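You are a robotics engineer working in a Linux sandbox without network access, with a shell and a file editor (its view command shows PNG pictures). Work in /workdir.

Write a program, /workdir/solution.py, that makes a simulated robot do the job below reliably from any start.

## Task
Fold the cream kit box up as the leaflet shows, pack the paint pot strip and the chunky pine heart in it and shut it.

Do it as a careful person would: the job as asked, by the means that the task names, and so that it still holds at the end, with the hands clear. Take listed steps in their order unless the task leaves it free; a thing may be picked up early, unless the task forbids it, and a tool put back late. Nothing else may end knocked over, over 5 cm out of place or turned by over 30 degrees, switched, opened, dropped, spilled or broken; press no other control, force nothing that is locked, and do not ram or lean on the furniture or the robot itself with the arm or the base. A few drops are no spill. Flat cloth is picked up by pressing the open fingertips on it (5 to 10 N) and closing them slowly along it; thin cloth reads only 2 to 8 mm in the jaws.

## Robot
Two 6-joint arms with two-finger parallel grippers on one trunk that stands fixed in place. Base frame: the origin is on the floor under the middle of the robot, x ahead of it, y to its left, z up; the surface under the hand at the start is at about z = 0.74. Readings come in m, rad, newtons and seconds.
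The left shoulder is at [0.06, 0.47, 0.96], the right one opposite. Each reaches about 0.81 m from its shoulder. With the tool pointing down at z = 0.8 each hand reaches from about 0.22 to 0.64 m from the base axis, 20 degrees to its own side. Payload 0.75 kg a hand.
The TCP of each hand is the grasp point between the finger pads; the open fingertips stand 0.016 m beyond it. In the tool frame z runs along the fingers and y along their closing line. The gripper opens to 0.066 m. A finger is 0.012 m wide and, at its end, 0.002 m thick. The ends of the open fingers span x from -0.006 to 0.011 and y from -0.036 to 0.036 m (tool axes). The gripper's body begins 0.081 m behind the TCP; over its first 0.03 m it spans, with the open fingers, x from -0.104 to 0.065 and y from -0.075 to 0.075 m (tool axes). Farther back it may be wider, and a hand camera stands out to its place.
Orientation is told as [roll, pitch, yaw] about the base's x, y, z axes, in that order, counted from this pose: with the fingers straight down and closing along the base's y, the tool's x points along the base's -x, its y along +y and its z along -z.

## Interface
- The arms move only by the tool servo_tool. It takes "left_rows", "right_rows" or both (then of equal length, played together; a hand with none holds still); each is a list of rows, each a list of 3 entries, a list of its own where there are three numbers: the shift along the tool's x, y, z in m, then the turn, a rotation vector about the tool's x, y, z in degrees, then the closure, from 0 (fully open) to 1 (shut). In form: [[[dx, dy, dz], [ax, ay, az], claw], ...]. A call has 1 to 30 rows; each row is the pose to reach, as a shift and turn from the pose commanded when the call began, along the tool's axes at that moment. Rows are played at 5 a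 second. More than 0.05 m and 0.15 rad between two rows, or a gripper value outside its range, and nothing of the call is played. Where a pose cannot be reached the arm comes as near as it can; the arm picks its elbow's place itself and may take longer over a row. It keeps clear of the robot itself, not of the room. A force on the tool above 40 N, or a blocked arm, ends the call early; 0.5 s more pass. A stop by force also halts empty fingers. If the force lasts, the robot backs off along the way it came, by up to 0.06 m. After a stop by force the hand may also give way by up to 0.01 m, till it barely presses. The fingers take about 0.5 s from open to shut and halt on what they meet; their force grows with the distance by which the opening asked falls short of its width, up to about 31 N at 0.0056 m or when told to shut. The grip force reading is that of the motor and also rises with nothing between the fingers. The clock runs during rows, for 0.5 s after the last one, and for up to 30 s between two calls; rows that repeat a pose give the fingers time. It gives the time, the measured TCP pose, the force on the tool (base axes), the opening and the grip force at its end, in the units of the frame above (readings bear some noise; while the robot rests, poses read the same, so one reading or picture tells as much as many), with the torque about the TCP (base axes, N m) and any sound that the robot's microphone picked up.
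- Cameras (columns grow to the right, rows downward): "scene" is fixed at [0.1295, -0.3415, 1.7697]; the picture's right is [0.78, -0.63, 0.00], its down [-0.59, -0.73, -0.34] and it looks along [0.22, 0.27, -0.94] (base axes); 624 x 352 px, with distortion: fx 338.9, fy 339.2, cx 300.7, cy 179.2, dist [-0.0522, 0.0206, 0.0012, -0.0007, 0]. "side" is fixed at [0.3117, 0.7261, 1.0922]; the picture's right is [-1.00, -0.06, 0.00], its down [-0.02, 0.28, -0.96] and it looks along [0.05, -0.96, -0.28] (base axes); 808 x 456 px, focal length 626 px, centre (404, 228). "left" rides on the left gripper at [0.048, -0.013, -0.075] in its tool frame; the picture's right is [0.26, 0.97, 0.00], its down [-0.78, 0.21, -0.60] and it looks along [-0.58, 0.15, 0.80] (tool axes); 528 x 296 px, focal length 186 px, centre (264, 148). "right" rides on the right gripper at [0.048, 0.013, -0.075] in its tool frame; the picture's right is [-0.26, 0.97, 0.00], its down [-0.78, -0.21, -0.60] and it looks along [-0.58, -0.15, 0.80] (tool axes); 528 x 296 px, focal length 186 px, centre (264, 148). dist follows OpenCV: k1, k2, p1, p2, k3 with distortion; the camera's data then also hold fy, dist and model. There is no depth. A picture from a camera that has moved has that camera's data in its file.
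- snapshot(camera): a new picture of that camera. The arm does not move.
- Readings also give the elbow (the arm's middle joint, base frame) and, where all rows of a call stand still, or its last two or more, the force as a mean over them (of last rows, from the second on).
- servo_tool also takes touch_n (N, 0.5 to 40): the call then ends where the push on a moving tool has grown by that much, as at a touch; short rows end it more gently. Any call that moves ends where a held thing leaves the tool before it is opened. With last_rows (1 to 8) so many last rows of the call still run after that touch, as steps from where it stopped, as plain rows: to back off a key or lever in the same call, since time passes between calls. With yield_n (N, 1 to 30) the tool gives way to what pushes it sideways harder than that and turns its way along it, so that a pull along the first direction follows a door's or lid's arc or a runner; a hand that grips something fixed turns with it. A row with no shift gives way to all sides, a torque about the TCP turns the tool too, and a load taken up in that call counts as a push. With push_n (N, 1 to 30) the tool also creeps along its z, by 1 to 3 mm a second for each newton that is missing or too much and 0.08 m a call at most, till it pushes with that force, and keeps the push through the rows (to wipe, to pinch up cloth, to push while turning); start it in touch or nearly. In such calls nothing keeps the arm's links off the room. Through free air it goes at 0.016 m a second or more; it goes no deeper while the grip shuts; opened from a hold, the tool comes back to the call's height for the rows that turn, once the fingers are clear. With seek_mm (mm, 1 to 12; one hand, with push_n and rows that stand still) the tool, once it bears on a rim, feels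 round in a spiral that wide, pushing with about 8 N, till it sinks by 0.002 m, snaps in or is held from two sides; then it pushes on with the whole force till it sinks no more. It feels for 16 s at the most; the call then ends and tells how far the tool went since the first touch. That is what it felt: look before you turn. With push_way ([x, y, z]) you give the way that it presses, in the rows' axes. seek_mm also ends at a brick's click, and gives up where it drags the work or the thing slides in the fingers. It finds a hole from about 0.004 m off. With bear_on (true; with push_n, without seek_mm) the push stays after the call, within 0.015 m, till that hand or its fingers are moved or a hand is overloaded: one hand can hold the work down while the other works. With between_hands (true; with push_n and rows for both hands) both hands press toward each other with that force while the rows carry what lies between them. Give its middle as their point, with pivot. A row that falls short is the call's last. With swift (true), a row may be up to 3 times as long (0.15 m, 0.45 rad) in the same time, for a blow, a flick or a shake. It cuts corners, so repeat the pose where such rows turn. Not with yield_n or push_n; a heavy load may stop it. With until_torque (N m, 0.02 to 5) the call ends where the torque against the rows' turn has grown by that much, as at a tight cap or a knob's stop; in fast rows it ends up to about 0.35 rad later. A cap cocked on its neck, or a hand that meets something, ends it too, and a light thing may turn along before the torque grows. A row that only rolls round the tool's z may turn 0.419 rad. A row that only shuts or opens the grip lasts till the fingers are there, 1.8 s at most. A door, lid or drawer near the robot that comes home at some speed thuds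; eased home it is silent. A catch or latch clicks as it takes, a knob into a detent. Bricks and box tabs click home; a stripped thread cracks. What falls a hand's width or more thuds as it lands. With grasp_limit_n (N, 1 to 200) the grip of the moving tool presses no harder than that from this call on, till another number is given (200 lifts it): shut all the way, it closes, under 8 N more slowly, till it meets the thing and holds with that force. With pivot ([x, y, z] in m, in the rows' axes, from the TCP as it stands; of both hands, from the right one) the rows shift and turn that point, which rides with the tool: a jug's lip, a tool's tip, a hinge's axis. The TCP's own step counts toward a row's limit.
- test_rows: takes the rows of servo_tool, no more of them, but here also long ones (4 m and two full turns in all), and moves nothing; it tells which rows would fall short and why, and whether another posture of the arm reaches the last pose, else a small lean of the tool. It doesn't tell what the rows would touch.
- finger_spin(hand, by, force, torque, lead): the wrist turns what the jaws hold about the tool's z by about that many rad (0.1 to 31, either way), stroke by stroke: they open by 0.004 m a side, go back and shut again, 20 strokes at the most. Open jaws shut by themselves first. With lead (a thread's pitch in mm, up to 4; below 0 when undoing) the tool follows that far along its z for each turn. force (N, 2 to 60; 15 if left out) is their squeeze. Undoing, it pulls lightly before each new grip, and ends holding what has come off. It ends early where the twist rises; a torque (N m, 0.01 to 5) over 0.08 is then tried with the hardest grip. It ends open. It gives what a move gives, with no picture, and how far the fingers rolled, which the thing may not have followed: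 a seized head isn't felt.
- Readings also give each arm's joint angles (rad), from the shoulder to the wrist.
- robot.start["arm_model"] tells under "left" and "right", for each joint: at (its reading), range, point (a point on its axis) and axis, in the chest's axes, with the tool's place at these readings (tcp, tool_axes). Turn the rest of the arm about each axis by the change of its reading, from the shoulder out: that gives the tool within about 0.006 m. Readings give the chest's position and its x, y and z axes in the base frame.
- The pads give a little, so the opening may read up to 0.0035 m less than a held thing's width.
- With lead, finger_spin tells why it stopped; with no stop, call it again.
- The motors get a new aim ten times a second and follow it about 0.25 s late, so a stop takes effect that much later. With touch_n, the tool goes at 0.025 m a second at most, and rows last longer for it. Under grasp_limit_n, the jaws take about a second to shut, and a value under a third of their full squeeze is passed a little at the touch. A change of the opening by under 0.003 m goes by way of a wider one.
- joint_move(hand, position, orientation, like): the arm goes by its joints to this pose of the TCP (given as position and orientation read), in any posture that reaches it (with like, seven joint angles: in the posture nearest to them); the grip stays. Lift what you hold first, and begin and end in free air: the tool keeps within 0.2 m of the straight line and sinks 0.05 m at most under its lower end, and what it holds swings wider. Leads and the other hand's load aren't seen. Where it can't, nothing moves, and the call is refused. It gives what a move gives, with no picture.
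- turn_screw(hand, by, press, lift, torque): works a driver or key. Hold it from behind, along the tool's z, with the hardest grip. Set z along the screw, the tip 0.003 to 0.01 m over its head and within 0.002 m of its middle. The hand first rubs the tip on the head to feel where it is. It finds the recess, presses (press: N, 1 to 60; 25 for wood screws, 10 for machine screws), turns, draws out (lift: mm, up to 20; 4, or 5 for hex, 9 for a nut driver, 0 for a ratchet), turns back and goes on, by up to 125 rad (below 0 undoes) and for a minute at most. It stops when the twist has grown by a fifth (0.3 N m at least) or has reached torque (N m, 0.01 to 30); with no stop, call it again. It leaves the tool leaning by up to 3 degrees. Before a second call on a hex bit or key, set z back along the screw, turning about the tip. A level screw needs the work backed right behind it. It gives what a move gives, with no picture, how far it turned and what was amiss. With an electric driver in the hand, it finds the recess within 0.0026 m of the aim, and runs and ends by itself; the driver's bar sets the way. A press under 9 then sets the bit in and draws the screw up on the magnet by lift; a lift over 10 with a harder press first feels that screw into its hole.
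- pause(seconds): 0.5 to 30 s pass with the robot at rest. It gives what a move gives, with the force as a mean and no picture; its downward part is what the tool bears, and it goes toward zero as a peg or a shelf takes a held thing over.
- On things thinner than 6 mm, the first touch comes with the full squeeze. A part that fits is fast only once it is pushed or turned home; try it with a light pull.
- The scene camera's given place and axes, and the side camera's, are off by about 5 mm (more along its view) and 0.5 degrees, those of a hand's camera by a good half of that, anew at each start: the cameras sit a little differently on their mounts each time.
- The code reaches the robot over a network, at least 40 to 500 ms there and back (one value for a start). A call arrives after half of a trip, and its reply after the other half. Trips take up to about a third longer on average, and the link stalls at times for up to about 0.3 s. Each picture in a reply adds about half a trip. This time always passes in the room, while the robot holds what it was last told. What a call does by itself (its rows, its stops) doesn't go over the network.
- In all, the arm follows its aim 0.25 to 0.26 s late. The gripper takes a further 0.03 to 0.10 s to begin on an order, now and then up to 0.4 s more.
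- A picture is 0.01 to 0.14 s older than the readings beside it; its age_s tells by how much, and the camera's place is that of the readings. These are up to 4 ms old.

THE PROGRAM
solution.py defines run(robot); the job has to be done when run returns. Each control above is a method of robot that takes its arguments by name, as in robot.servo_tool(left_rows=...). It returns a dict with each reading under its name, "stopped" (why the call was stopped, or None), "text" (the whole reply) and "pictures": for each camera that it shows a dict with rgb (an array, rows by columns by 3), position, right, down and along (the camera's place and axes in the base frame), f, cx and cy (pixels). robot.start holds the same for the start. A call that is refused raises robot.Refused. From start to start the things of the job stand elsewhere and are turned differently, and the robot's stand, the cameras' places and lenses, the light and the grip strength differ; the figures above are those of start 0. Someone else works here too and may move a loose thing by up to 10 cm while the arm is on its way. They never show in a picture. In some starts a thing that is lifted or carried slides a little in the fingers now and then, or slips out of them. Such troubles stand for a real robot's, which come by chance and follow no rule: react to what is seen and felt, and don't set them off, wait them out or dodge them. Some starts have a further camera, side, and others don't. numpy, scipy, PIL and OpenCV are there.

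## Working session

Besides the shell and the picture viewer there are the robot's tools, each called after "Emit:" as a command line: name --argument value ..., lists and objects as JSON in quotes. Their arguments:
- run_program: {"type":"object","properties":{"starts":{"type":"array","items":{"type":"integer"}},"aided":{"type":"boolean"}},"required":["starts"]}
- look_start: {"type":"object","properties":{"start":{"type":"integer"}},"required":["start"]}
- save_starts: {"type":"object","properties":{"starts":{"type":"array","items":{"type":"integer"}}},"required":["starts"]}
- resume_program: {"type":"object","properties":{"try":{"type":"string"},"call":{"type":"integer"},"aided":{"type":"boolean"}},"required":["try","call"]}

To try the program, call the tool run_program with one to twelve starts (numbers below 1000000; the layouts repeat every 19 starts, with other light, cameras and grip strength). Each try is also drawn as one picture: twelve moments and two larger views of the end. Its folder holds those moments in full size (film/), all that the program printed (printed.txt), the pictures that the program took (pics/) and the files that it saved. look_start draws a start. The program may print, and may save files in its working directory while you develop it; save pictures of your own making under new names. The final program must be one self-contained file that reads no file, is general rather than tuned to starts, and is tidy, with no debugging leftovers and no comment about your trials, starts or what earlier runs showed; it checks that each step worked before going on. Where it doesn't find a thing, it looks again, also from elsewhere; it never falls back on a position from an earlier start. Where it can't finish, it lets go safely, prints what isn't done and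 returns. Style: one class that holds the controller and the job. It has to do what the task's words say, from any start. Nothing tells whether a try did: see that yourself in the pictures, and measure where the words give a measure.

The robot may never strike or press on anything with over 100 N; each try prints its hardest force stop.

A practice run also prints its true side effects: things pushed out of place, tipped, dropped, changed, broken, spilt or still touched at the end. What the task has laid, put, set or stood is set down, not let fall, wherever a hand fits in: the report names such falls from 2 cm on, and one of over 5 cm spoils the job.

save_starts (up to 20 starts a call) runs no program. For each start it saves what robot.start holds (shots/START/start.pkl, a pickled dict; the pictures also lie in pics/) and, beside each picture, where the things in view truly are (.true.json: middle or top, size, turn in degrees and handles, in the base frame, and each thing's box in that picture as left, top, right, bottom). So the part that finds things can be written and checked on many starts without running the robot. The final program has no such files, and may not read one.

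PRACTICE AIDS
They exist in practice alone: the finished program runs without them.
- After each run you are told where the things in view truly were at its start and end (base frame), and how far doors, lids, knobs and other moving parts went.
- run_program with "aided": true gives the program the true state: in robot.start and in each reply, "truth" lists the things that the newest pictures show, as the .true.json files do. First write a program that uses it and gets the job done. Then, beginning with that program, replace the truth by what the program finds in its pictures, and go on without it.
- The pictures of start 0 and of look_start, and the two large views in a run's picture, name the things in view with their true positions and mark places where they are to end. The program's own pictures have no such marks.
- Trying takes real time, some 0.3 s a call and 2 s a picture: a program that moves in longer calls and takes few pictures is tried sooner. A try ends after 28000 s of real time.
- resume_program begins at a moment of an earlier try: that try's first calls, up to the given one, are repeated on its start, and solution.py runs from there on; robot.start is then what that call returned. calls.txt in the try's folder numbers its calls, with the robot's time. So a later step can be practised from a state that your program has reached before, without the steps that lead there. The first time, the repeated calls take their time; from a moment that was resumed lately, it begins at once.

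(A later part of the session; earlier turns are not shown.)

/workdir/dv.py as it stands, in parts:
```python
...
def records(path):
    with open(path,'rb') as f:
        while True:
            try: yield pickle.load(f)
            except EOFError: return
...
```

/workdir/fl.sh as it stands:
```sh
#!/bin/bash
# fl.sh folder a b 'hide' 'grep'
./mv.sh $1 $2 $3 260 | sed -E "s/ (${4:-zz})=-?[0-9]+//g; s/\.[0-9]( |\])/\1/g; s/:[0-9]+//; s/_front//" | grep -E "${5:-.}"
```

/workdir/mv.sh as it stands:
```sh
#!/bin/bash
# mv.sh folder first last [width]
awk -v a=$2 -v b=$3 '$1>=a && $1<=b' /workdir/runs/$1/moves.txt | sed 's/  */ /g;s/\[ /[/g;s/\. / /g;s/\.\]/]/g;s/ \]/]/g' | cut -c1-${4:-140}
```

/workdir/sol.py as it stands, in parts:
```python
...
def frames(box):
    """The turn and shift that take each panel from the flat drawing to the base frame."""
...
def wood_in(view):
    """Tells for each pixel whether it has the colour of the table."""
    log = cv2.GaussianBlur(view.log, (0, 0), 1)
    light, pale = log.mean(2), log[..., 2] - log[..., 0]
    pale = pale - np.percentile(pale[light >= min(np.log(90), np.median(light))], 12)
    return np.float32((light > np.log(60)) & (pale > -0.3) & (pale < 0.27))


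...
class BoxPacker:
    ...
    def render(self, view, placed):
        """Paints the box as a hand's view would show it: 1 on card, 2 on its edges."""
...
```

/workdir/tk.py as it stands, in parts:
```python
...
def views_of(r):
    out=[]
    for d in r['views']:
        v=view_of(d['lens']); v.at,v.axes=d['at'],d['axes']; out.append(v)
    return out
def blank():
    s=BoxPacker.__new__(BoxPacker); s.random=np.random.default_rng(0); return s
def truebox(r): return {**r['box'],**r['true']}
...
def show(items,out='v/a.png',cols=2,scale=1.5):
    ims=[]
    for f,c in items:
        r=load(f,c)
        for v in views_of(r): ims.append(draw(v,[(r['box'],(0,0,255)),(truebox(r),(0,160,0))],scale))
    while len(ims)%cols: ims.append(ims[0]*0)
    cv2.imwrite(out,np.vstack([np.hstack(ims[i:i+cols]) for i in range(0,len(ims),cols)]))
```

```bash
cd /workdir && for d in runs/093_* runs/092_*; do n=$(grep -n "STEP fold_lid" $d/log.txt | head -1 | sed -E 's/.*\[([0-9]+) .*/\1/'); echo "## $d $n"; [ -n "$n" ] && awk -v n=$n '$1>n && $1<n+8 && ($2 ~ /hold_down|press/)' $d/moves.txt | head -4 | sed -E 's/\|.*box=/box=/'; done 2>&1 | cut -c1-170 | head -100
```

```text
## runs/093_start39 508
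509 hold_down:468 l [  2.6 -21.   31.5] lag [ 2.6 -1.  -3. ] F [-0. -0.  1.] op 60.1 0.1 box=354,-24,178
510 hold_down:470 l [  2.8 -17.    7.5] lag [2.8 3.  3. ] F [ 1. -2.  2.] op 60.1 0.0 box=354,-19,178
511 press:461 l [  3.  -17.2   6.6] lag [3.  2.8 2.1] F [-4.  6.  9.] op 60.0 0.1 box=354,-19,178
512 press:463 l [  3.8 -18.3   6.5] lag [ 3.8  1.7 -0.1] F [-1.  3.  8.] op 60.0 0.1 box=353,-18,178
## runs/093_start41 484
485 hold_down:468 l [  3.9 -20.6  31. ] lag [ 3.9 -0.6 -3.5] F [ 0. -1.  1.] op 59.6 0.1 box=348,-21,178
486 hold_down:470 l [  2.5 -15.6   9.9] lag [2.5 4.4 5.4] F [ 1. -1.  5.] op 59.6 0.2 box=348,-20,178
487 press:461 l [  2.9 -18.5   5.4] lag [2.9 1.5 0.9] F [-5.  6.  9.] op 59.6 0.1 box=348,-16,178
488 press:463 l [  3.  -18.8   5.3] lag [ 3.   1.2 -0.1] F [-3.  3. 11.] op 59.6 0.1 box=348,-16,178
## runs/093_start42 460
461 hold_down:468 l [  1.9 -21.9  30.6] lag [ 1.9 -1.9 -3.9] F [0. 0. 2.] op 59.1 0.0 box=352,-14,179
462 hold_down:470 l [  0.8 -16.   11.8] lag [0.8 4.  7.3] F [ 2. -1.  3.] op 59.1 0.0 box=352,-13,179
463 press:461 l [  3.4 -19.2   5.2] lag [3.4 0.8 0.7] F [-0.  2.  7.] op 59.1 0.0 box=351,-8,179
464 press:463 l [  3.6 -19.5   5.1] lag [ 3.6  0.5 -0.1] F [-1.  2.  9.] op 59.1 0.1 box=351,-8,179
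## runs/093_start44 554
555 hold_down:468 l [  2.2 -22.5  34.2] lag [ 2.2 -2.5 -0.3] F [-1. -1.  2.] op 60.1 0.0 box=351,-20,178
556 hold_down:470 l [  3.8 -16.8   6.3] lag [3.8 3.2 1.8] F [ 1. -2.  2.] op 60.1 0.0 box=351,-16,178
557 press:461 l [  3.7 -17.2   4.9] lag [3.7 2.8 0.4] F [-2.  5. 11.] op 60.0 0.0 box=351,-16,178
558 press:463 l [  3.8 -17.3   4.8] lag [ 3.8  2.7 -0.1] F [-4.  5. 12.] op 60.0 0.1 box=351,-15,178
## runs/093_start48 444
445 hold_down:468 l [  1.7 -22.2  30.7] lag [ 1.7 -2.2 -3.8] F [ 1. -0.  1.] op 59.8 0.0 box=345,-17,181
446 hold_down:470 l [  0.1 -16.8  12. ] lag [0.1 3.2 7.5] F [ 1. -2.  5.] op 59.8 0.1 box=345,-17,181
447 press:461 l [  3.  -20.6   4.9] lag [ 3.  -0.6  0.4] F [0. 1. 7.] op 60.1 0.0 box=344,-10,181
448 press:463 l [  3.1 -20.9   4.8] lag [ 3.1 -0.9 -0.1] F [-2.  3.  8.] op 60.1 0.1 box=344,-10,181
## runs/093_start50 501
502 hold_down:468 l [  1.2 -21.5  30.9] lag [ 1.2 -1.5 -3.6] F [-1. -0.  1.] op 60.3 0.0 box=354,-12,178
503 hold_down:470 l [  1.4 -16.2   9.5] lag [1.4 3.8 5. ] F [ 1. -2.  4.] op 59.9 0.0 box=354,-11,178
504 press:461 l [  2.5 -18.2   4.9] lag [2.5 1.8 0.4] F [-1.  2.  7.] op 60.1 0.1 box=353,-7,178
505 press:463 l [  2.5 -18.4   4.8] lag [ 2.5  1.6 -0.1] F [-2.  4.  9.] op 60.1 0.2 box=353,-7,178
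## runs/093_start53 465
466 hold_down:468 l [  1.1 -22.4  29.3] lag [ 1.1 -2.4 -5.2] F [-0. -2.  2.] op 60.3 0.1 box=348,-29,180
467 hold_down:470 l [  0.4 -16.9  12.4] lag [0.4 3.1 7.9] F [ 2. -2.  5.] op 60.3 0.1 box=348,-29,180
468 press:461 l [  3.  -20.8   4.9] lag [ 3.  -0.8  0.4] F [-1.  1.  6.] op 60.3 0.0 box=347,-21,180
469 press:463 l [  3.1 -20.9   4.7] lag [ 3.1 -0.9 -0.2] F [-1.  2.  9.] op 60.3 0.0 box=347,-21,180
## runs/093_start54 479
480 hold_down:468 l [ -0.3 -19.3  32.3] lag [-0.3  0.7 -2.2] F [-1.  1.  2.] op 60.1 0.0 box=361,-16,179
481 hold_down:470 l [ -0.3 -15.6  12.2] lag [-0.3  4.4  7.7] F [ 1. -3.  7.] op 60.1 0.1 box=361,-16,179
482 press:461 l [  1.8 -18.3   5.1] lag [1.8 1.7 0.6] F [-0.  0.  8.] op 60.1 0.0 box=360,-10,179
483 press:463 l [  1.9 -18.4   5. ] lag [ 1.9  1.6 -0.1] F [-3.  2. 10.] op 60.1 0.2 box=360,-10,179
## runs/093_start55 456
457 hold_down:468 l [  1.  -21.5  30.9] lag [ 1.  -1.5 -3.6] F [0. 1. 1.] op 59.2 0.0 box=354,-22,181
458 hold_down:470 l [  0.3 -16.   10.4] lag [0.3 4.  5.9] F [ 2. -2.  3.] op 59.2 0.0 box=354,-22,181
459 press:461 l [  1.9 -18.3   5. ] lag [1.9 1.7 0.5] F [-3.  5.  8.] op 59.2 0.0 box=354,-18,181
460 press:463 l [  2.  -18.6   4.9] lag [ 2.   1.4 -0.1] F [-3.  5.  9.] op 59.2 0.1 box=354,-18,181
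## runs/093_start56 495
496 hold_down:468 l [  0.9 -20.3  31.2] lag [ 0.9 -0.3 -3.3] F [-0.  0.  2.] op 60.3 0.1 box=360,-23,178
497 hold_down:470 l [ -0.1 -16.2  12.1] lag [-0.1  3.8  7.6] F [ 3. -3.  8.] op 60.3 0.1 box=360,-23,178
498 press:461 l [  2.7 -18.8   5.1] lag [0. 0. 0.] F [ 2. -1.  3.] op 60.3 0.1 box=359,-17,178
## runs/092_start19 501
502 hold_down:468 l [  0.6 -22.   31.7] lag [ 0.6 -2.  -2.8] F [-1.  1.  2.] op 59.9 0.0 box=354,-17,179
503 hold_down:470 l [  1.3 -15.7  11.4] lag [1.3 4.3 6.9] F [ 2. -1.  7.] op 59.9 0.1 box=355,-16,179
504 press:461 l [  2.6 -17.9   5.4] lag [2.6 2.1 0.9] F [-2.  4.  6.] op 59.9 0.0 box=354,-12,179
505 press:463 l [  2.7 -18.2   5.4] lag [2.7 1.8 0. ] F [-5.  8. 10.] op 59.8 0.0 box=354,-12,179
## runs/092_start21 485
486 hold_down:468 l [  3.  -23.5  29.4] lag [ 3.  -3.5 -5.1] F [-0. -1.  1.] op 59.9 0.0 box=348,-23,177
487 hold_down:470 l [  2.  -16.7  13.6] lag [2.  3.3 9.1] F [ 3. -2.  7.] op 59.9 0.1 box=348,-23,177
488 press:461 l [  4.4 -20.2   5.3] lag [ 4.4 -0.2  0.8] F [0. 3. 7.] op 59.9 0.1 box=348,-15,178
489 press:463 l [  4.5 -20.3   5.1] lag [ 4.5 -0.3 -0.2] F [-1.  4. 10.] op 59.9 0.1 box=348,-15,178
## runs/092_start22 
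## runs/092_start24 511
512 hold_down:468 l [  1.1 -21.8  32.2] lag [ 1.1 -1.8 -2.3] F [-0.  1.  1.] op 60.0 0.1 box=347,-17,181
513 hold_down:470 l [  1.5 -16.4   7.1] lag [1.5 3.6 2.6] F [ 1. -1.  2.] op 60.0 0.1 box=347,-14,181
514 press:461 l [  1.  -17.8   5. ] lag [1.  2.2 0.5] F [-4.  5. 10.] op 60.0 0.0 box=347,-13,181
515 press:463 l [  1.3 -18.4   4.9] lag [ 1.3  1.6 -0.1] F [-3.  5. 11.] op 60.0 0.1 box=347,-13,181
## runs/092_start26 464
465 hold_down:468 l [  2.2 -21.6  30.8] lag [ 2.2 -1.6 -3.7] F [-0.  1.  2.] op 59.9 0.0 box=344,-18,181
466 hold_down:470 l [  0.8 -15.7  12.4] lag [0.8 4.3 7.9] F [ 2. -0.  6.] op 59.9 0.1 box=344,-18,181
467 press:461 l [  3. -19.   5.] lag [3.  1.  0.5] F [-2.  3. 10.] op 59.9 0.2 box=344,-12,181
468 press:463 l [  3.1 -19.2   5. ] lag [3.1 0.8 0. ] F [-2.  4. 10.] op 59.9 0.4 box=343,-12,181
## runs/092_start28 429
430 hold_down:468 l [  3.3 -22.3  30.6] lag [ 3.3 -2.3 -3.9] F [-1. -0.  1.] op 60.0 0.1 box=350,-13,180
431 hold_down:470 l [  1.5 -15.   13. ] lag [1.5 5.  8.5] F [ 3. -2.  8.] op 60.0 0.1 box=350,-13,180
432 press:461 l [  4.5 -19.7   4.8] lag [4.5 0.3 0.3] F [ 0.  1. 11.] op 60.0 0.1 box=349,-6,180
433 press:463 l [  4.5 -19.7   4.7] lag [ 4.5  0.3 -0. ] F [ 0.  0. 12.] op 60.0 0.0 box=349,-6,180
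## runs/092_start30 495
496 hold_down:468 l [  1.2 -19.8  31.2] lag [ 1.2  0.2 -3.3] F [-2. -0.  3.] op 59.5 0.1 box=354,-21,180
497 hold_down:470 l [  1.9 -17.5   6.5] lag [1.9 2.5 2. ] F [ 2. -2.  2.] op 59.5 0.1 box=353,-17,180
498 press:461 l [  1.9 -18.1   4.9] lag [1.9 1.9 0.4] F [-2.  3.  9.] op 59.4 0.1 box=353,-16,180
499 press:463 l [  2.1 -18.2   4.8] lag [ 2.1  1.8 -0.1] F [-4.  7. 10.] op 59.4 0.1 box=353,-16,180
## runs/092_start33 450
451 hold_down:468 l [  1.7 -21.3  30.8] lag [ 1.7 -1.3 -3.7] F [-1.  1.  2.] op 59.8 0.0 box=350,-22,179
452 hold_down:470 l [  1.7 -16.6   9. ] lag [1.7 3.4 4.5] F [ 2. -3.  3.] op 59.8 0.1 box=350,-20,179
453 press:461 l [  2.3 -17.4   5.1] lag [2.3 2.6 0.6] F [-1.  3.  7.] op 59.9 0.0 box=350,-18,179
454 press:463 l [  2.4 -17.8   4.8] lag [ 2.4  2.2 -0.2] F [-5.  7. 10.] op 59.9 0.1 box=350,-18,179
```

```bash
cd /workdir && ./fl.sh 093_start54 597 660 'Rs|Ls|Rf|Lf|Rb|Lb|front|ridge|inner' 2>&1 | cut -c1-200; grep -n "see\|REPLY" runs/093_start54/log.txt | tail -22 | cut -c1-220
```

```text
600 survey l [39 -128 154] lag [-0 -2 -0] F [-4 3 -0] op 63 0 | lid=33 Rw=91 Lw=92 flap=58 box=363,10,179
600 survey r [55 185 193] lag [2 -0 -4] F [-0 1 1] op 65 0 | lid=33 Rw=91 Lw=92 flap=58 box=363,10,179
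603 lower_lid l [-0 -102 35] lag [-0 -2 -1] F [3 -2 2] op 0 26 | lid=33 Rw=91 Lw=92 flap=58 box=363,10,179
603 lower_lid r [2 300 68] lag [2 0 -3] F [0 1 2] op 0 22 | lid=33 Rw=91 Lw=92 flap=58 box=363,10,179
604 lower_lid l [1 -83 33] lag [1 -1 -3] F [3 -2 2] op 0 26 | lid=33 Rw=91 Lw=92 flap=58 box=363,10,179
605 nudge r [1 136 70] lag [1 1 -1] F [2 2 0] op 0 23 | back=23 lid=59 Rw=91 Lw=92 flap=58 box=363,11,179
606 nudge r [-0 127 53] lag [-0 2 -1] F [3 3 2] op 0 22 | back=24 lid=69 Rw=91 Lw=92 box=363,11,179
607 nudge r [-1 108 61] lag [-1 3 -1] F [4 4 2] op 30 0 | back=50 lid=65 Rw=91 Lw=92 box=364,12,179
608 nudge r [-6 99 59] lag [-6 7 0] F [4 8 7] op 50 0 | back=60 lid=59 Rw=90 Lw=91 box=368,16,180
609 nudge r [-14 91 58] lag [-14 12 0] F [5 13 9] op 57 0 | back=66 lid=56 Rw=90 Lw=91 box=374,20,182
610 release l [-2 -86 30] lag [-2 -4 -7] F [2 -3 0] op 15 0 | back=82 lid=54 Rw=89 Lw=90 box=367,10,180 tilt=1
611 withdraw l [2 -110 104] lag [2 -0 -1] F [-4 2 -4] op 16 0 | back=82 lid=54 Rw=89 Lw=90 flap=58 box=366,11,180
612 withdraw l [2 -112 104] lag [2 -2 -1] F [-2 1 -2] op 65 0 | back=82 lid=54 Rw=89 Lw=90 flap=58 box=366,11,180
613 withdraw r [1 109 122] lag [1 0 -1] F [-3 -2 -2] op 57 0 | back=48 lid=52 Rw=89 Lw=90 flap=58 box=365,17,179
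614 withdraw r [2 110 121] lag [2 1 -1] F [-4 -2 -1] op 66 0 | back=49 lid=53 Rw=89 Lw=90 flap=58 box=365,17,179
617 survey l [40 -126 155] lag [0 -0 0] F [1 -0 -3] op 65 0 | back=40 lid=45 Rw=89 Lw=90 flap=58 box=365,17,179
617 survey r [50 179 180] lag [2 0 -3] F [-0 -0 3] op 66 0 | back=40 lid=45 Rw=89 Lw=90 flap=58 box=365,17,179
620 survey l [52 -119 152] lag [0 -1 -2] F [3 -2 0] op 65 0 | lid=45 Rw=89 Lw=90 flap=58 box=365,17,179
620 survey r [44 214 227] lag [-1 4 -4] F [-0 -0 2] op 66 0 | lid=45 Rw=89 Lw=90 flap=58 box=365,17,179
623 survey l [57 -117 153] lag [0 -1 -2] F [4 -3 1] op 65 0 | back=40 lid=45 Rw=89 Lw=90 flap=58 box=365,17,179
623 survey r [26 188 179] lag [0 2 -2] F [-1 -0 1] op 66 0 | back=40 lid=45 Rw=89 Lw=90 flap=58 box=365,17,179
626 lower_lid l [-5 -96 46] lag [-5 3 9] F [7 -8 19] op 0 25 | back=40 lid=45 Rw=89 Lw=90 box=367,13,180
626 lower_lid r [3 300 71] lag [3 0 -0] F [-0 -0 2] op 0 25 | back=40 lid=45 Rw=89 Lw=90 box=367,13,180
627 lower_lid l [-14 -83 45] lag [-14 -1 8] F [4 -8 17] op 0 26 | back=40 lid=44 Rw=89 Lw=90 box=374,-1,180
628 nudge r [2 135 70] lag [2 -0 -1] F [2 1 0] op 0 25 | back=40 lid=44 Rw=89 Lw=90 box=374,-1,180
629 nudge r [0 124 50] lag [0 -0 -3] F [1 1 1] op 0 25 | back=40 lid=44 Rw=89 Lw=90 box=374,-1,180
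630 nudge r [-1 103 64] lag [-1 -1 1] F [2 2 1] op 29 0 | back=40 lid=44 Rw=89 Lw=90 box=374,-1,180
631 nudge r [0 92 57] lag [0 0 -2] F [1 1 2] op 50 0 | back=40 lid=44 Rw=89 Lw=90 box=374,-1,180
632 nudge r [1 78 54] lag [1 -0 -2] F [1 1 1] op 57 0 | back=40 lid=44 Rw=89 Lw=90 box=374,-1,180
633 nudge r [0 69 49] lag [0 0 -3] F [2 2 1] op 65 0 | back=40 lid=44 Rw=89 Lw=90 box=374,-1,180
634 nudge r [-0 60 54] lag [-0 -0 0] F [-0 1 -3] op 65 0 | back=40 lid=44 Rw=89 Lw=90 box=374,-2,181
635 nudge l [-0 -149 75] lag [-0 0 -1] F [0 0 -3] op 66 0 | back=32 lid=38 Rw=89 flap=59 box=367,27,179
637 nudge l [0 -62 83] lag [0 -1 -1] F [3 -4 1] op 0 22 | back=32 lid=38 Rw=89 Lw=90 flap=59 box=367,27,179
638 nudge l [0 -55 54] lag [0 -1 -2] F [3 -3 0] op 0 22 | back=32 lid=38 Rw=89 Lw=90 flap=59 box=367,27,179
639 nudge r [-0 58 52] lag [-0 -1 1] F [-1 1 -2] op 65 0 | back=32 lid=38 Rw=89 Lw=90 flap=59 box=367,27,179
640 nudge r [0 58 48] lag [0 -0 0] F [-0 1 -2] op 62 0 | back=32 lid=38 Rw=89 Lw=90 flap=59 box=367,27,179
641 nudge l [1 -63 54] lag [1 -1 -4] F [-4 4 -3] op 0 22 | back=32 lid=38 Rw=89 Lw=90 flap=59 box=368,28,179
642 nudge l [2 -100 69] lag [2 -0 -4] F [-3 3 -2] op 0 22 | back=32 lid=38 Rw=89 flap=59 box=368,28,179
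643 nudge r [0 59 42] lag [0 0 -2] F [2 2 1] op 59 0 | back=33 lid=38 Rw=89 flap=59 box=368,28,179
644 nudge l [3 -60 54] lag [3 -2 -3] F [-1 1 1] op 0 22 | back=33 lid=38 Rw=89 Lw=90 flap=59 box=368,28,179
646 nudge r [-1 90 131] lag [-1 -0 0] F [0 -1 -3] op 65 0 | back=34 lid=38 Rw=89 Lw=90 flap=59 box=368,28,179
647 nudge l [0 -83 138] lag [0 -3 -4] F [-4 5 -2] op 0 22 | back=34 lid=38 Rw=89 Lw=90 flap=59 box=368,28,179
648 survey l [52 -120 155] lag [0 -1 0] F [-3 4 -1] op 65 0 | back=34 lid=38 Rw=89 Lw=90 flap=59 box=368,28,179
648 survey r [24 172 154] lag [-0 2 0] F [-3 -2 -1] op 65 0 | back=34 lid=38 Rw=89 Lw=90 flap=59 box=368,28,179
651 shut l [9 -93 130] lag [0 -0 -1] F [0 1 2] op 65 0 | back=34 lid=38 Rw=89 Lw=90 flap=59 box=368,28,179
81:[426 768] see let_go:1120 355,-13,180 off [-1  0  0] inner=81/81 
82:[433 779] see fold_front 357,-10,180 off [-1  1  0] front=4/0 inner=80/81 
83:[438 788] see raise_front 356,-10,180 off [-2  1  0] front=28/27 inner=73/73 
84:[452 818] see lock_front 358,-13,181 off [-2  2  1] ridge=73/56 inner=126/123 
85:[468 840] REPLY heard click, click fold_front>lock_front>wait:443
86:[477 854] see survey 357,-17,179 off [-4 -1  0]  
89:[487 867] see relocate:1060 357,-11,179 off [-3 -1  0]  
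90:[489 869] see straddle 358,-12,179 off [-2 -2  0] flap=0/0 
91:[497 885] see let_go:1120 356,-12,180 off [-4 -3  1] flap=15/16 
92:[507 906] see raise_lid 357,-12,180 off [-3 -3  1] back=34/28 lid=44/49 flap=-3/1 
93:[509 911] see fold_wing 357,-11,180 off [-3 -2  1] back=33/28 lid=43/nan Lw=0/0 
94:[517 932] see fold_wing 358,-10,179 off [-2 -1  0] back=32/28 lid=41/nan Lw=92/92 
95:[519 937] see fold_wing 357,-10,180 off [-3 -1  1] back=30/28 lid=44/nan Rw=-0/0 
96:[527 958] see fold_wing 357,-11,180 off [-2 -2  1] back=32/27 lid=40/nan Rw=91/91 
97:[529 964] see take_flap 357,-11,180 off [-2 -2  1] back=30/27 lid=39/42 flap=-6/-4 
98:[537 982] see fold_flap 357,-11,180 off [-3 -2  1] back=11/11 lid=38/nan flap=59/58 
121:[602 1113] see survey 359,10,180 off [-4  0  1] back=7/9 lid=35/33 flap=52/58 
123:[619 1142] see survey 336,-38,171 off [-29 -55  -8] back=55/40 lid=1/45 flap=-11/58 
124:[622 1145] see survey 306,-84,168 off [ -59 -101  -11] back=49/nan lid=-13/45 flap=-10/58 
126:[625 1148] see survey 284,-118,171 off [ -81 -135   -8] back=56/40 lid=-10/45 flap=-7/58 
127:[636 1170] see tuck_flap 291,-116,171 off [ -76 -143   -8] back=86/32 lid=63/38 flap=-8/nan 
128:[650 1198] see survey 270,-134,171 off [ -98 -162   -8] back=79/34 lid=42/38 flap=86/59 
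```

```bash
cd /workdir && cat tk.py | head -40; python3 -c "
from tk import *
show([('093_start54',602),('093_start54',619),('093_start54',622)])
"; ./fl.sh 093_start53 575 600 'Rs|Ls|Rf|Lf|Rb|Lb|front|ridge|inner' 2>&1 | cut -c1-200; ./fl.sh 093_start54 538 600 'Rs|Ls|Rf|Lf|Rb|Lb|front|ridge|inner|Rw|Lw' 2>&1 | cut -c1-200; sed -n '99,120p' runs/093_start54/log.txt | cut -c1-200
```

```text
from dv import *
def load(folder,call):
    return [r for r in records(f'/workdir/runs/{folder}/tracks.pkl') if r['call']==call][0]
def views_of(r):
    out=[]
    for d in r['views']:
        v=view_of(d['lens']); v.at,v.axes=d['at'],d['axes']; out.append(v)
    return out
def blank():
    s=BoxPacker.__new__(BoxPacker); s.random=np.random.default_rng(0); return s
def truebox(r): return {**r['box'],**r['true']}
def draw(v,boxes,scale=2):
    im=cv2.resize(np.ascontiguousarray(v.lens['rgb'][...,::-1]),None,fx=scale,fy=scale,interpolation=cv2.INTER_CUBIC); s=blank()
    for b,c in boxes:
        w=SimpleNamespace(**v.__dict__); w.lens=dict(v.lens); 
        for k in('f','cx','cy'): w.lens[k]=v.lens[k]*scale
        w.log=im; e=s.render(w,frames(b))==2
        yy,xx=np.nonzero(e); k=(xx+yy)%4<2; im[yy[k],xx[k]]=c
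    return im
def show(items,out='v/a.png',cols=2,scale=1.5):
    ims=[]
    for f,c in items:
        r=load(f,c)
        for v in views_of(r): ims.append(draw(v,[(r['box'],(0,0,255)),(truebox(r),(0,160,0))],scale))
    while len(ims)%cols: ims.append(ims[0]*0)
    cv2.imwrite(out,np.vstack([np.hstack(ims[i:i+cols]) for i in range(0,len(ims),cols)]))
575 carry l [-15 -339 114] lag [1 0 -2] F [3 -2 1] op 66 0 | lid=37 Rw=91 Lw=91 flap=57 box=347,-20,180
577 carry l [-14 -340 5] lag [2 -0 -0] F [0 -0 2] op 66 0 | lid=37 Rw=91 Lw=91 flap=57 box=347,-20,180
578 carry l [-13 -341 4] lag [2 -1 -1] F [1 -1 3] op 49 22 | lid=37 Rw=91 Lw=91 flap=57 box=347,-20,180
579 carry l [1 -23 22] lag [1 -1 2] F [-1 1 2] op 49 23 | back=12 lid=37 Rw=91 flap=57 box=347,-20,180
580 carry l [1 -24 6] lag [1 -2 -1] F [4 -4 6] op 49 22 | back=12 lid=37 Rw=91 flap=57 box=347,-20,180
581 release l [2 -25 2] lag [2 -3 -5] F [3 -5 1] op 64 0 | back=12 lid=37 Rw=91 flap=57 box=347,-20,180
582 carry l [0 -22 83] lag [0 -0 -4] F [-1 1 -2] op 64 0 | back=12 Rw=91 Lw=91 flap=57 box=347,-20,180
583 look_at l [16 -38 114] lag [1 -0 -3] F [-4 7 -2] op 64 0 | back=12 Rw=91 Lw=91 flap=57 box=347,-20,180
587 survey l [39 -126 154] lag [1 -0 -0] F [-4 3 -1] op 64 0 | lid=37 Rw=91 Lw=91 flap=57 box=347,-20,180
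587 survey r [57 186 195] lag [1 1 -3] F [0 -0 2] op 66 0 | lid=37 Rw=91 Lw=91 flap=57 box=347,-20,180
590 lower_lid l [-0 -100 34] lag [-0 -0 -2] F [2 -3 1] op 0 17 | lid=37 Rw=91 Lw=91 flap=57 box=347,-20,180
590 lower_lid r [3 300 70] lag [3 0 -2] F [0 -0 2] op 0 17 | lid=37 Rw=91 Lw=91 flap=57 box=347,-20,180
591 lower_lid l [1 -82 35] lag [1 -0 -2] F [2 -3 1] op 0 18 | lid=37 Rw=91 Lw=91 flap=57 box=347,-21,180
592 nudge r [0 136 68] lag [0 1 -3] F [2 2 2] op 0 16 | back=25 lid=58 Rw=91 Lw=91 flap=57 box=347,-21,180
593 nudge r [-0 126 52] lag [-0 1 -1] F [2 4 2] op 0 17 | back=28 lid=68 Rw=91 Lw=91 box=347,-21,180
594 nudge r [-2 108 62] lag [-2 3 -1] F [3 5 4] op 29 0 | back=51 lid=64 Rw=90 Lw=90 box=349,-19,180
595 nudge r [-7 99 59] lag [-7 7 -0] F [4 9 7] op 50 0 | back=63 lid=57 Rw=90 Lw=90 box=353,-16,181
596 nudge r [-5 82 56] lag [-5 4 -0] F [0 3 3] op 57 0 | back=78 lid=54 Rw=89 Lw=89 box=351,-16,180
597 nudge r [-0 71 50] lag [-0 1 -2] F [2 2 2] op 65 0 | back=84 lid=64 Rw=89 Lw=89 flap=57 box=349,-19,179
598 nudge r [-0 61 54] lag [-0 1 -0] F [-1 -0 -3] op 65 0 | back=85 lid=70 Rw=89 Lw=89 flap=57 box=349,-19,179
599 nudge l [-1 -149 76] lag [-1 0 -0] F [1 -0 -3] op 65 0 | back=85 lid=69 Rw=89 Lw=89 flap=57 box=349,-19,179
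538 let_up l [1 -12 94] lag [1 1 -0] F [-1 0 -3] op 60 0 | back=11 flap=58 box=360,-9,179
541 aside l [60 -409 241] lag [1 0 1] F [-3 1 1] op 64 0 | back=11 lid=37 flap=58 box=360,-9,179
541 aside r [57 390 241] lag [3 0 1] F [-4 -1 1] op 65 0 | back=11 lid=37 flap=58 box=360,-9,179
543 look_at l [-146 -251 87] lag [4 2 -3] F [3 -1 2] op 64 0 | lid=37 flap=58 box=360,-9,179
545 carry l [-204 -213 114] lag [1 2 -1] F [5 -4 -0] op 64 0 | lid=37 flap=58 box=360,-9,179
547 carry l [-211 -206 5] lag [2 -1 -1] F [-0 -1 2] op 51 0 | lid=37 flap=58 box=360,-9,179
548 carry l [-211 -206 4] lag [2 -1 -2] F [-0 -0 4] op 21 32 | lid=37 flap=58 box=360,-9,179
549 carry l [3 29 20] lag [4 -0 -0] F [-1 1 1] op 21 33 | back=11 lid=37 box=360,-9,179
550 carry l [3 28 7] lag [4 -1 -0] F [2 -3 2] op 21 32 | back=11 lid=37 box=360,-9,179
551 release l [3 27 4] lag [4 -2 -4] F [4 -7 1] op 37 0 | back=11 lid=37 box=360,-9,179
552 carry l [2 30 85] lag [3 0 -3] F [0 1 -3] op 37 0 | back=11 lid=37 box=360,-9,179
553 look_at l [22 16 112] lag [1 -0 -5] F [-4 9 -1] op 65 0 | back=11 lid=37 box=360,-9,179
555 look_at l [89 -349 122] lag [0 1 4] F [-3 3 -1] op 65 0 | lid=37 flap=58 box=360,-9,179
557 carry l [72 -331 113] lag [0 -0 -2] F [2 -2 0] op 65 0 | lid=37 flap=58 box=360,-9,179
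559 carry l [73 -330 7] lag [2 -0 1] F [-1 1 1] op 65 0 | lid=37 flap=58 box=360,-9,179
560 carry l [73 -329 5] lag [2 -0 -0] F [0 -0 1] op 0 25 | lid=37 flap=58 box=360,-9,179
561 release l [74 -330 5] lag [3 -0 -0] F [1 -0 1] op 16 0 | lid=37 flap=58 box=360,-9,179
562 carry l [74 -329 88] lag [2 -0 2] F [-0 -1 -4] op 16 0 | lid=37 flap=58 box=360,-9,179
563 look_at l [89 -351 118] lag [1 -0 -0] F [-2 2 -1] op 66 0 | lid=37 flap=58 box=360,-9,179
565 look_at l [91 -414 120] lag [2 0 2] F [-4 1 -2] op 66 0 | back=11 lid=37 flap=58 box=360,-9,179
567 carry l [91 -389 112] lag [-0 -0 -1] F [2 -1 1] op 66 0 | back=11 lid=37 flap=58 box=360,-9,179
569 carry l [122 -389 6] lag [5 -1 -0] F [-1 0 1] op 66 0 | back=11 lid=37 flap=58 box=360,-9,179
570 carry l [123 -389 6] lag [6 -1 -1] F [1 -0 2] op 48 32 | back=11 lid=37 flap=58 box=360,-9,179
571 carry l [2 -21 20] lag [2 -1 -1] F [-1 -0 2] op 48 32 | back=11 lid=37 flap=58 box=360,-9,179
572 carry l [1 -21 9] lag [1 -1 0] F [-0 0 2] op 48 32 | back=11 lid=37 flap=58 box=360,-9,179
573 release l [2 -21 7] lag [2 -1 -1] F [1 -2 2] op 64 0 | back=11 lid=37 flap=58 box=360,-9,179
574 carry l [0 -20 85] lag [0 -0 -3] F [-1 0 -2] op 64 0 | back=11 flap=58 box=360,-9,179
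575 look_at l [29 -36 116] lag [1 -0 -1] F [3 -4 0] op 64 0 | back=11 lid=37 flap=58 box=360,-9,179
577 carry l [10 -40 114] lag [-0 0 -1] F [2 -3 -0] op 64 0 | back=11 flap=58 box=360,-9,179
579 carry l [14 -40 6] lag [2 0 0] F [-0 2 2] op 64 0 | back=9 lid=34 flap=58 box=362,11,179
580 carry l [15 -40 5] lag [3 0 -0] F [0 1 6] op 50 32 | back=9 lid=34 flap=58 box=362,11,179
581 carry l [-0 -23 17] lag [-0 -1 -2] F [-0 1 1] op 50 32 | back=9 lid=34 box=362,11,179
582 carry l [-0 -24 9] lag [-0 -2 1] F [1 0 1] op 50 32 | back=9 lid=34 box=362,11,179
583 release l [0 -24 6] lag [0 -2 -1] F [-1 1 1] op 65 0 | back=9 lid=34 box=362,11,179
584 carry l [-1 -22 89] lag [-1 -0 1] F [-1 0 -3] op 65 0 | back=9 lid=34 box=362,11,179
585 look_at l [14 -37 114] lag [-0 0 -4] F [-3 5 -2] op 65 0 | back=9 lid=34 box=362,11,179
587 carry l [2 -32 114] lag [0 -0 -1] F [4 -5 -0] op 65 0 | back=9 box=362,11,179
589 carry l [4 -31 4] lag [1 -0 -1] F [-0 -1 2] op 65 0 | back=9 lid=34 box=362,11,179
590 carry l [4 -31 3] lag [1 -0 -2] F [1 -1 5] op 48 33 | back=9 lid=34 box=362,11,179
592 carry l [0 -24 25] lag [0 -2 5] F [0 -1 8] op 48 32 | back=9 lid=34 box=362,11,179
593 carry l [0 -23 9] lag [0 -1 1] F [4 -8 13] op 48 32 | back=9 lid=34 box=362,11,179
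594 release l [2 -23 2] lag [2 -1 -5] F [3 -4 5] op 63 0 | back=9 lid=33 box=363,10,179
595 carry l [1 -22 81] lag [1 -0 -6] F [-0 0 -2] op 63 0 | back=9 lid=33 box=363,10,179
596 look_at l [29 -33 114] lag [0 -1 -3] F [-4 6 -1] op 63 0 | back=9 lid=33 flap=58 box=363,10,179
600 survey l [39 -128 154] lag [-0 -2 -0] F [-4 3 -0] op 63 0 | lid=33 flap=58 box=363,10,179
600 survey r [55 185 193] lag [2 -0 -4] F [-0 1 1] op 65 0 | lid=33 flap=58 box=363,10,179
[538 985] == DONE fold_lid Rs=90 Ls=90 Rf=90 Lf=90 Rb=89 Lb=91 front=90 ridge=93 inner=86 back=11 Lw=92 flap=58 box=360,-9,179 cpu 60
[540 987] == STEP pack
[544 993] spy paint 0.96 [571. 195. 310.] [574. 194. 752.] 130.0 0
[544 993] carry paint left tilt -8 head 90 to [357.4 -40.5 748.7] cpu 61
[546 996] spy paint 0.96 [571. 194. 310.] [574. 194. 752.] 130.0 0
[554 1012] spy paint 0.98 [355. -38.   0.] [356. -38. 754.] 180.0 0
[556 1016] spy pine  0.97 [279. 318. 222.] [285. 317. 750.] 223.0 0
[556 1016] carry pine  left tilt 0 head 314 to [356.7  11.5 748. ] cpu 61
[558 1021] spy pine  0.99 [280. 317. 222.] [285. 317. 750.] 223.0 0
[564 1033] spy pine  0.80 [248. 385. 222.] [252. 386. 750.] 223.0 0
[566 1035] spy pine  0.98 [247. 386. 222.] [252. 386. 750.] 223.0 0
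[566 1035] carry pine  left tilt 16 head 226 to [356.7   9.4 749.4] cpu 62
[568 1038] spy pine  1.02 [247. 385. 224.] [252. 386. 750.] 223.0 0
[576 1058] spy pine  0.85 [349.  24. 316.] [351.  24. 752.] 315.0 0
[576 1058] carry pine  left tilt 0 head 314 to [356.7  11.5 748. ] cpu 63
[578 1064] spy pine  0.85 [348.  24. 314.] [351.  24. 752.] 315.0 0
[586 1083] spy pine  0.81 [362.  25.  54.] [364.  25. 752.] 53.0 0
[586 1083] carry pine  left tilt 0 head 314 to [356.7  11.5 748. ] cpu 63
[588 1087] spy pine  0.86 [361.  24.  54.] [364.  25. 752.] 53.0 0
[597 1109] spy pine  0.70 [353.  16. 230.] [352.  15. 760.] 221.0 31
[597 1109] == DONE pack Rs=90 Ls=90 Rf=90 Lf=90 Rb=89 Lb=91 front=90 ridge=94 inner=86 back=9 lid=33 Rw=91 box=363,10,179 cpu 64
[599 1111] == STEP shut
```

View /workdir/v/a.png

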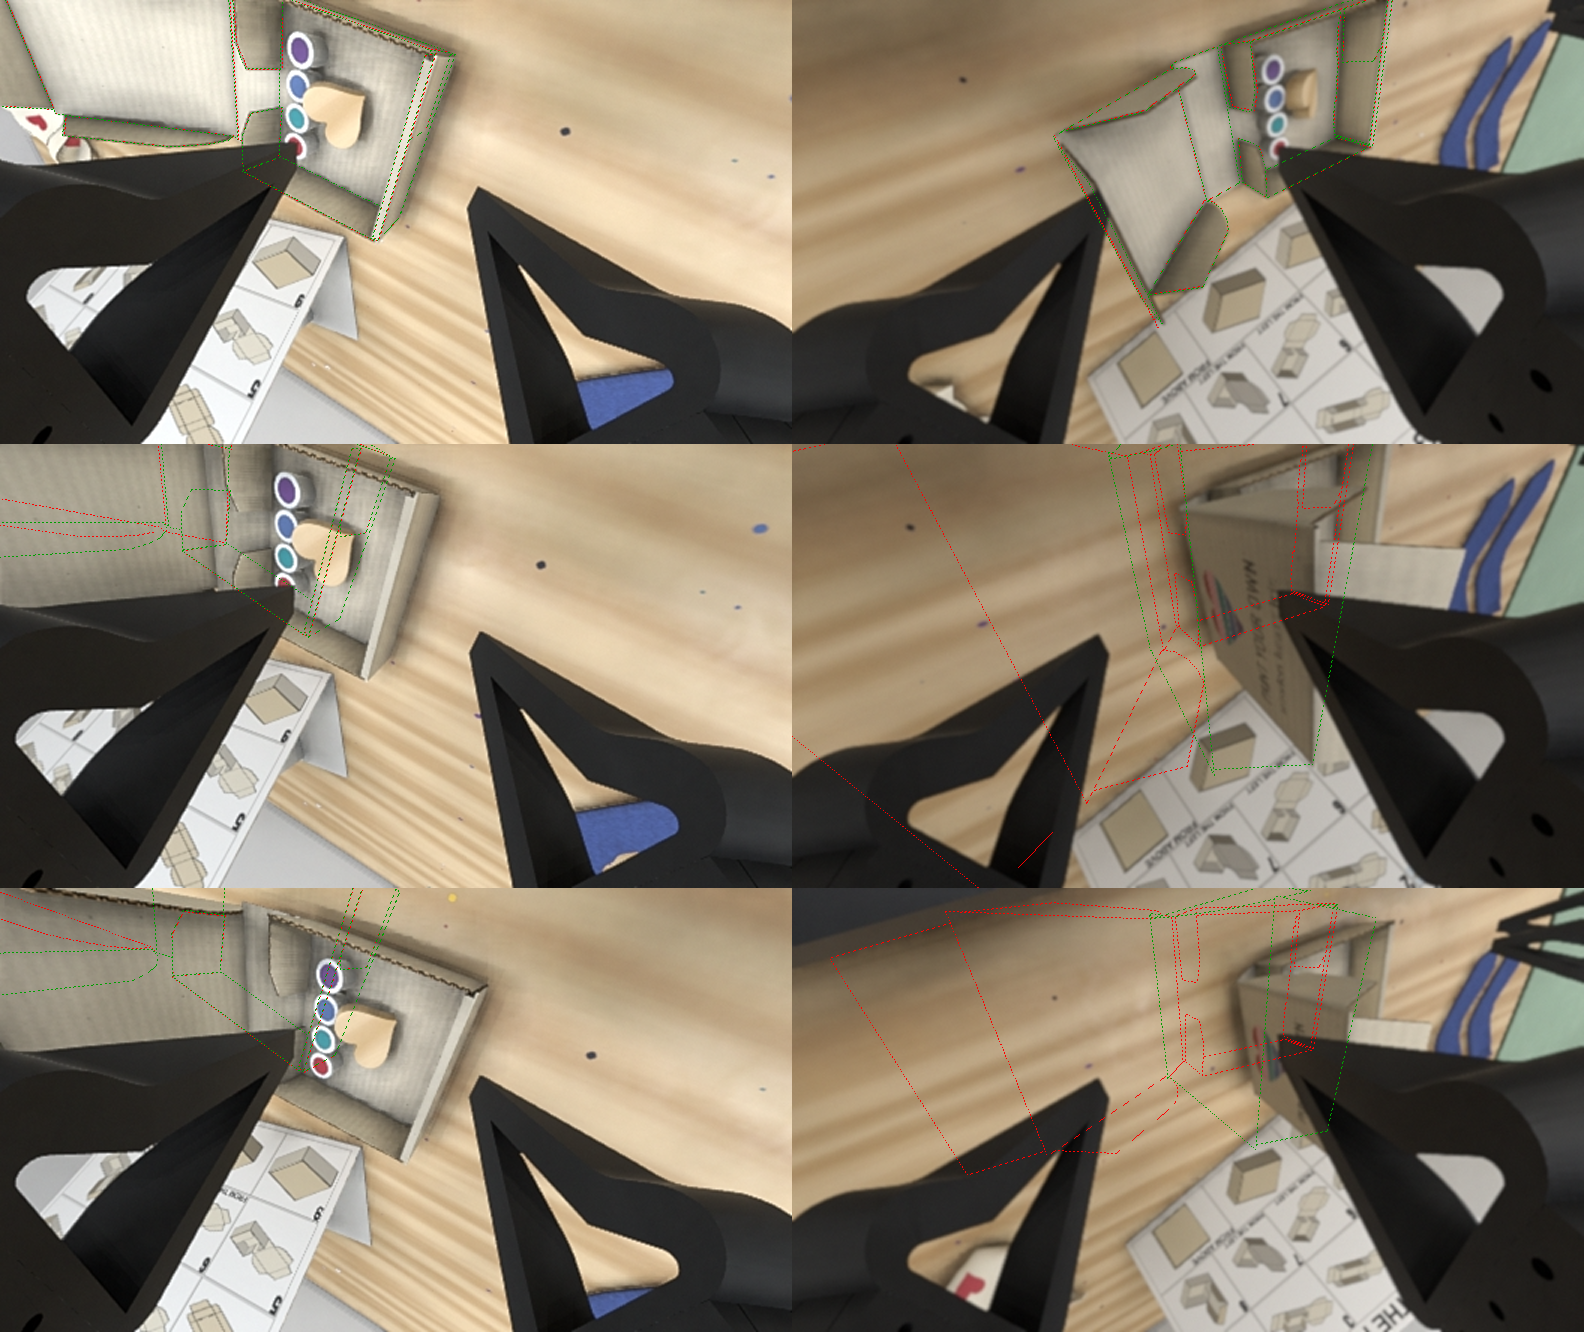

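```bash
cd /workdir && for d in runs/093_*; do n=$(grep -n "STEP shut" $d/log.txt | head -1 | sed -E 's/.*\[([0-9]+) .*/\1/'); echo "## $d $n"; [ -n "$n" ] && awk -v n=$n '$1>n+7 && $1<n+14 && ($2 ~ /nudge/) && $3=="r"' $d/moves.txt | sed -E 's/ (Rs|Ls|Rf|Lf|Rb|Lb|front|ridge|inner|flap)=-?[0-9]+//g; s/nudge:[0-9]+ r//; s/op.*\|//' ; done 2>&1 | cut -c1-170 | head -70
```

```text
## runs/093_start39 596
604  [ -2.  106.2  61.8] lag [-2.1  1.6 -1.7] F [3. 3. 5.]  back=54 lid=63 Rw=91 Lw=90 box=352,-14,178
605  [-7.  98.3 58.7] lag [-7.   6.2 -1.1] F [3. 7. 5.]  back=63 lid=58 Rw=90 Lw=89 box=358,-10,178
606  [-4.3 82.5 56.7] lag [-4.3  3.9 -1.1] F [3. 4. 5.]  back=78 lid=54 Rw=90 Lw=89 box=356,-10,178
607  [-1.2 70.9 49.7] lag [-1.2  1.7 -3. ] F [1. 3. 3.]  back=84 lid=64 Rw=90 Lw=88 box=354,-13,177
608  [-0.4 61.6 53.5] lag [-0.4  0.6 -0.8] F [ 0.  1. -2.]  back=85 lid=70 Rw=90 Lw=88 box=354,-13,177
## runs/093_start41 594
602  [ -3.  108.5  60. ] lag [-3.   3.8 -3.5] F [2. 4. 2.]  back=51 lid=64 Rw=90 Lw=92 box=348,-12,178
603  [-6.1 98.8 58.7] lag [-6.1  6.7 -1.2] F [3. 8. 5.]  back=63 lid=58 Rw=90 Lw=91 box=351,-9,179
604  [-2.6 81.9 56. ] lag [-2.6  3.3 -1.8] F [4. 5. 3.]  back=79 lid=54 Rw=89 Lw=91 box=349,-9,178
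605  [-0.5 71.1 50.2] lag [-0.5  1.8 -2.6] F [1. 3. 3.]  back=84 lid=63 Rw=89 Lw=91 box=348,-10,177
606  [ 0.7 61.2 53.5] lag [ 0.7  0.2 -0.9] F [ 0.  1. -3.]  back=85 lid=70 Rw=89 Lw=91 box=348,-11,177
## runs/093_start42 570
578  [ -1.9 107.4  61.8] lag [-1.9  2.7 -1.7] F [4. 4. 3.]  back=52 lid=64 Rw=91 Lw=90 box=351,-5,179
579  [-6.9 99.  59.4] lag [-6.9  6.9 -0.4] F [3. 8. 9.]  back=61 lid=58 Rw=90 Lw=90 box=355,-1,180
580  [-7.9 84.2 57.9] lag [-7.9  5.6  0.1] F [2. 5. 5.]  back=75 lid=53 Rw=89 Lw=87 box=357,0,180
581  [-6.3 73.6 52.6] lag [-6.3  4.4 -0.1] F [1. 6. 5.]  back=84 lid=54 Rw=89 Lw=86 box=356,-1,179
582  [-1.1 61.5 53.9] lag [-1.1  0.6 -0.5] F [-1.  1. -2.]  back=85 lid=69 Rw=89 Lw=88 box=353,-4,179
## runs/093_start44 644
652  [ -2.  106.8  61.3] lag [-2.   2.1 -2.2] F [4. 4. 6.]  back=52 lid=64 Rw=91 Lw=92 box=352,-13,178
653  [-7.1 98.  58.6] lag [-7.1  5.9 -1.3] F [3. 9. 7.]  back=62 lid=58 Rw=91 Lw=91 box=357,-9,178
654  [-3.7 82.3 56.4] lag [-3.7  3.7 -1.4] F [3. 5. 3.]  back=78 lid=53 Rw=91 Lw=91 box=355,-9,177
655  [-0.7 69.8 51.2] lag [-0.7  0.5 -1.5] F [3. 4. 2.]  back=84 lid=63 Rw=91 Lw=91 box=354,-11,177
656  [-0.4 61.1 54.1] lag [-0.4  0.2 -0.2] F [ 1.  0. -2.]  back=85 lid=69 Rw=91 Lw=91 box=354,-12,177
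## runs/093_start48 567
575  [ -3.4 108.   63.1] lag [-3.4  3.4 -0.4] F [3. 5. 6.]  back=52 lid=64 Rw=90 Lw=92 box=345,-10,181
576  [ -8.4 100.6  59.5] lag [-8.4  8.5 -0.4] F [ 4. 11.  8.]  back=62 lid=58 Rw=90 Lw=91 box=350,-6,182
577  [-5.4 83.3 57.4] lag [-5.4  4.7 -0.4] F [3. 4. 4.]  back=78 lid=53 Rw=89 Lw=91 box=348,-6,181
578  [-1.  71.1 49.9] lag [-1.   1.8 -2.8] F [2. 3. 2.]  back=85 lid=64 Rw=89 Lw=90 box=346,-9,180
579  [-1.  61.7 53.8] lag [-1.   0.8 -0.5] F [ 0.  0. -2.]  back=85 lid=71 Rw=89 Lw=90 box=346,-9,180
## runs/093_start50 610
618  [ -2.9 107.3  62.1] lag [-2.9  2.6 -1.4] F [3. 5. 4.]  back=51 lid=64 Rw=91 Lw=91 box=354,-3,178
619  [-7.3 98.3 59.2] lag [-7.3  6.2 -0.6] F [4. 9. 7.]  back=61 lid=59 Rw=90 Lw=90 box=358,1,179
620  [-3.4 81.2 57.5] lag [-3.4  2.6 -0.3] F [2. 4. 3.]  back=78 lid=53 Rw=90 Lw=90 box=356,0,178
621  [-1.4 70.3 51.2] lag [-1.4  1.1 -1.5] F [3. 3. 2.]  back=84 lid=62 Rw=90 Lw=90 box=354,-2,178
622  [-0.4 61.1 54.5] lag [-0.4  0.2  0.2] F [-1. -0. -2.]  back=85 lid=69 Rw=90 Lw=90 box=354,-3,178
## runs/093_start53 586
594  [ -2.9 108.   62. ] lag [-2.9  3.4 -1.5] F [3. 5. 4.]  back=51 lid=64 Rw=90 Lw=90 box=349,-19,180
595  [-7.1 99.1 59.1] lag [-7.1  7.  -0.8] F [4. 9. 7.]  back=63 lid=57 Rw=90 Lw=90 box=353,-16,181
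596  [-5.2 82.8 56.9] lag [-5.2  4.2 -0.9] F [0. 3. 3.]  back=78 lid=54 Rw=89 Lw=89 box=351,-16,180
597  [-0.8 71.1 50.1] lag [-0.8  1.9 -2.7] F [2. 2. 2.]  back=84 lid=64 Rw=89 Lw=89 box=349,-19,179
598  [-0.5 61.9 54.2] lag [-0.5  1.  -0.2] F [-1. -0. -3.]  back=85 lid=70 Rw=89 Lw=89 box=349,-19,179
## runs/093_start54 599
607  [ -1.2 108.   61.8] lag [-1.2  3.3 -1.7] F [4. 4. 2.]  back=50 lid=65 Rw=91 Lw=92 box=364,12,179
608  [-6.8 99.5 59.9] lag [-6.8  7.4  0.1] F [4. 8. 7.]  back=60 lid=59 Rw=90 Lw=91 box=368,16,180
609  [-14.9  91.3  58.7] lag [-14.9  12.7   0.9] F [ 5. 13.  9.]  back=66 lid=56 Rw=90 Lw=91 box=374,20,182
## runs/093_start55 545
553  [ -2.4 108.2  61.7] lag [-2.4  3.5 -1.8] F [4. 6. 4.]  back=54 lid=63 Rw=90 Lw=90 box=354,-16,181
554  [ -7.7 100.6  58.5] lag [-7.7  8.5 -1.3] F [5. 9. 7.]  back=64 lid=57 Rw=90 Lw=90 box=358,-13,182
555  [-2.5 82.  55.6] lag [-2.5  3.3 -2.2] F [3. 4. 4.]  back=81 lid=54 Rw=89 Lw=89 box=355,-14,180
556  [-1.4 72.1 49.7] lag [-1.4  2.8 -3.1] F [3. 3. 2.]  back=84 lid=64 Rw=89 Lw=89 box=355,-15,180
557  [-0.9 62.4 52.8] lag [-0.9  1.5 -1.6] F [ 0.  1. -2.]  back=86 lid=71 Rw=89 Lw=89 box=355,-15,180
## runs/093_start56 
```

```bash
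cd /workdir && cat > hs.py <<'E'
from tk import *
s=blank()
for f in sorted(glob.glob('runs/093_*'))[:10]:
    out=[]
    for r in records(f+'/tracks.pkl'):
        if 'survey' not in r['where'] or 'shut' not in r['where']: continue
        for v in views_of(r):
            log=cv2.GaussianBlur(v.log,(0,0),0.7); light=log.mean(2); hue=log[...,2]-log[...,0]-0.18*light
            im=s.render(v,frames(truebox(r))); lit=light>np.log(80)
            on=(im==1)&lit; off=(cv2.dilate(im,np.ones((15,15)))==0)&lit
            w=wood_in(v)>0
            if on.sum()<200: continue
            t=np.median(hue[off&w])
            out.append(f"{np.round(np.percentile(hue[on],[10,50,90])-t,2)} w{w[on].mean():.1f} sp{np.round(np.percentile(hue[off&w],[90])-t,2)}")
    print(f[5:],*out[:4],sep='  ')
E
python3 hs.py
```

```text
093_start39  [0.12 0.2  0.26] w0.9 sp[0.04]  [0.11 0.21 0.26] w0.6 sp[0.07]  [0.13 0.19 0.23] w0.3 sp[0.04]  [0.09 0.19 0.22] w0.3 sp[0.05]
093_start41  [0.13 0.2  0.24] w0.9 sp[0.04]  [0.12 0.21 0.26] w0.6 sp[0.04]  [0.14 0.19 0.23] w0.2 sp[0.04]  [0.11 0.2  0.23] w0.3 sp[0.04]
093_start42  [0.14 0.2  0.25] w0.7 sp[0.04]  [0.13 0.21 0.27] w0.5 sp[0.04]  [0.14 0.2  0.23] w0.2 sp[0.05]  [0.1  0.19 0.23] w0.3 sp[0.04]
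093_start44  [0.11 0.2  0.25] w0.9 sp[0.04]  [0.11 0.21 0.26] w0.6 sp[0.05]  [0.13 0.19 0.23] w0.3 sp[0.04]  [0.09 0.18 0.23] w0.3 sp[0.04]
093_start48  [0.14 0.2  0.26] w0.7 sp[0.04]  [0.14 0.21 0.27] w0.5 sp[0.07]  [0.12 0.19 0.22] w0.2 sp[0.04]  [0.09 0.18 0.23] w0.3 sp[0.05]
093_start50  [0.13 0.2  0.26] w0.9 sp[0.04]  [0.13 0.21 0.27] w0.8 sp[0.04]  [0.15 0.19 0.22] w0.2 sp[0.05]  [0.12 0.2  0.23] w0.3 sp[0.04]
093_start53  [0.12 0.19 0.25] w0.8 sp[0.04]  [0.11 0.2  0.27] w0.6 sp[0.08]  [0.13 0.19 0.23] w0.2 sp[0.05]  [0.09 0.18 0.23] w0.4 sp[0.09]
093_start54  [0.11 0.18 0.25] w0.9 sp[0.05]  [0.11 0.2  0.26] w0.4 sp[0.05]  [-0.08 -0.02  0.21] w1.0 sp[0.18]  [-0.04  0.03  0.2 ] w0.9 sp[0.08]
093_start55  [0.13 0.21 0.27] w0.9 sp[0.04]  [0.12 0.2  0.26] w0.8 sp[0.07]  [0.14 0.2  0.24] w0.2 sp[0.04]  [0.11 0.19 0.23] w0.3 sp[0.04]
093_start56
```

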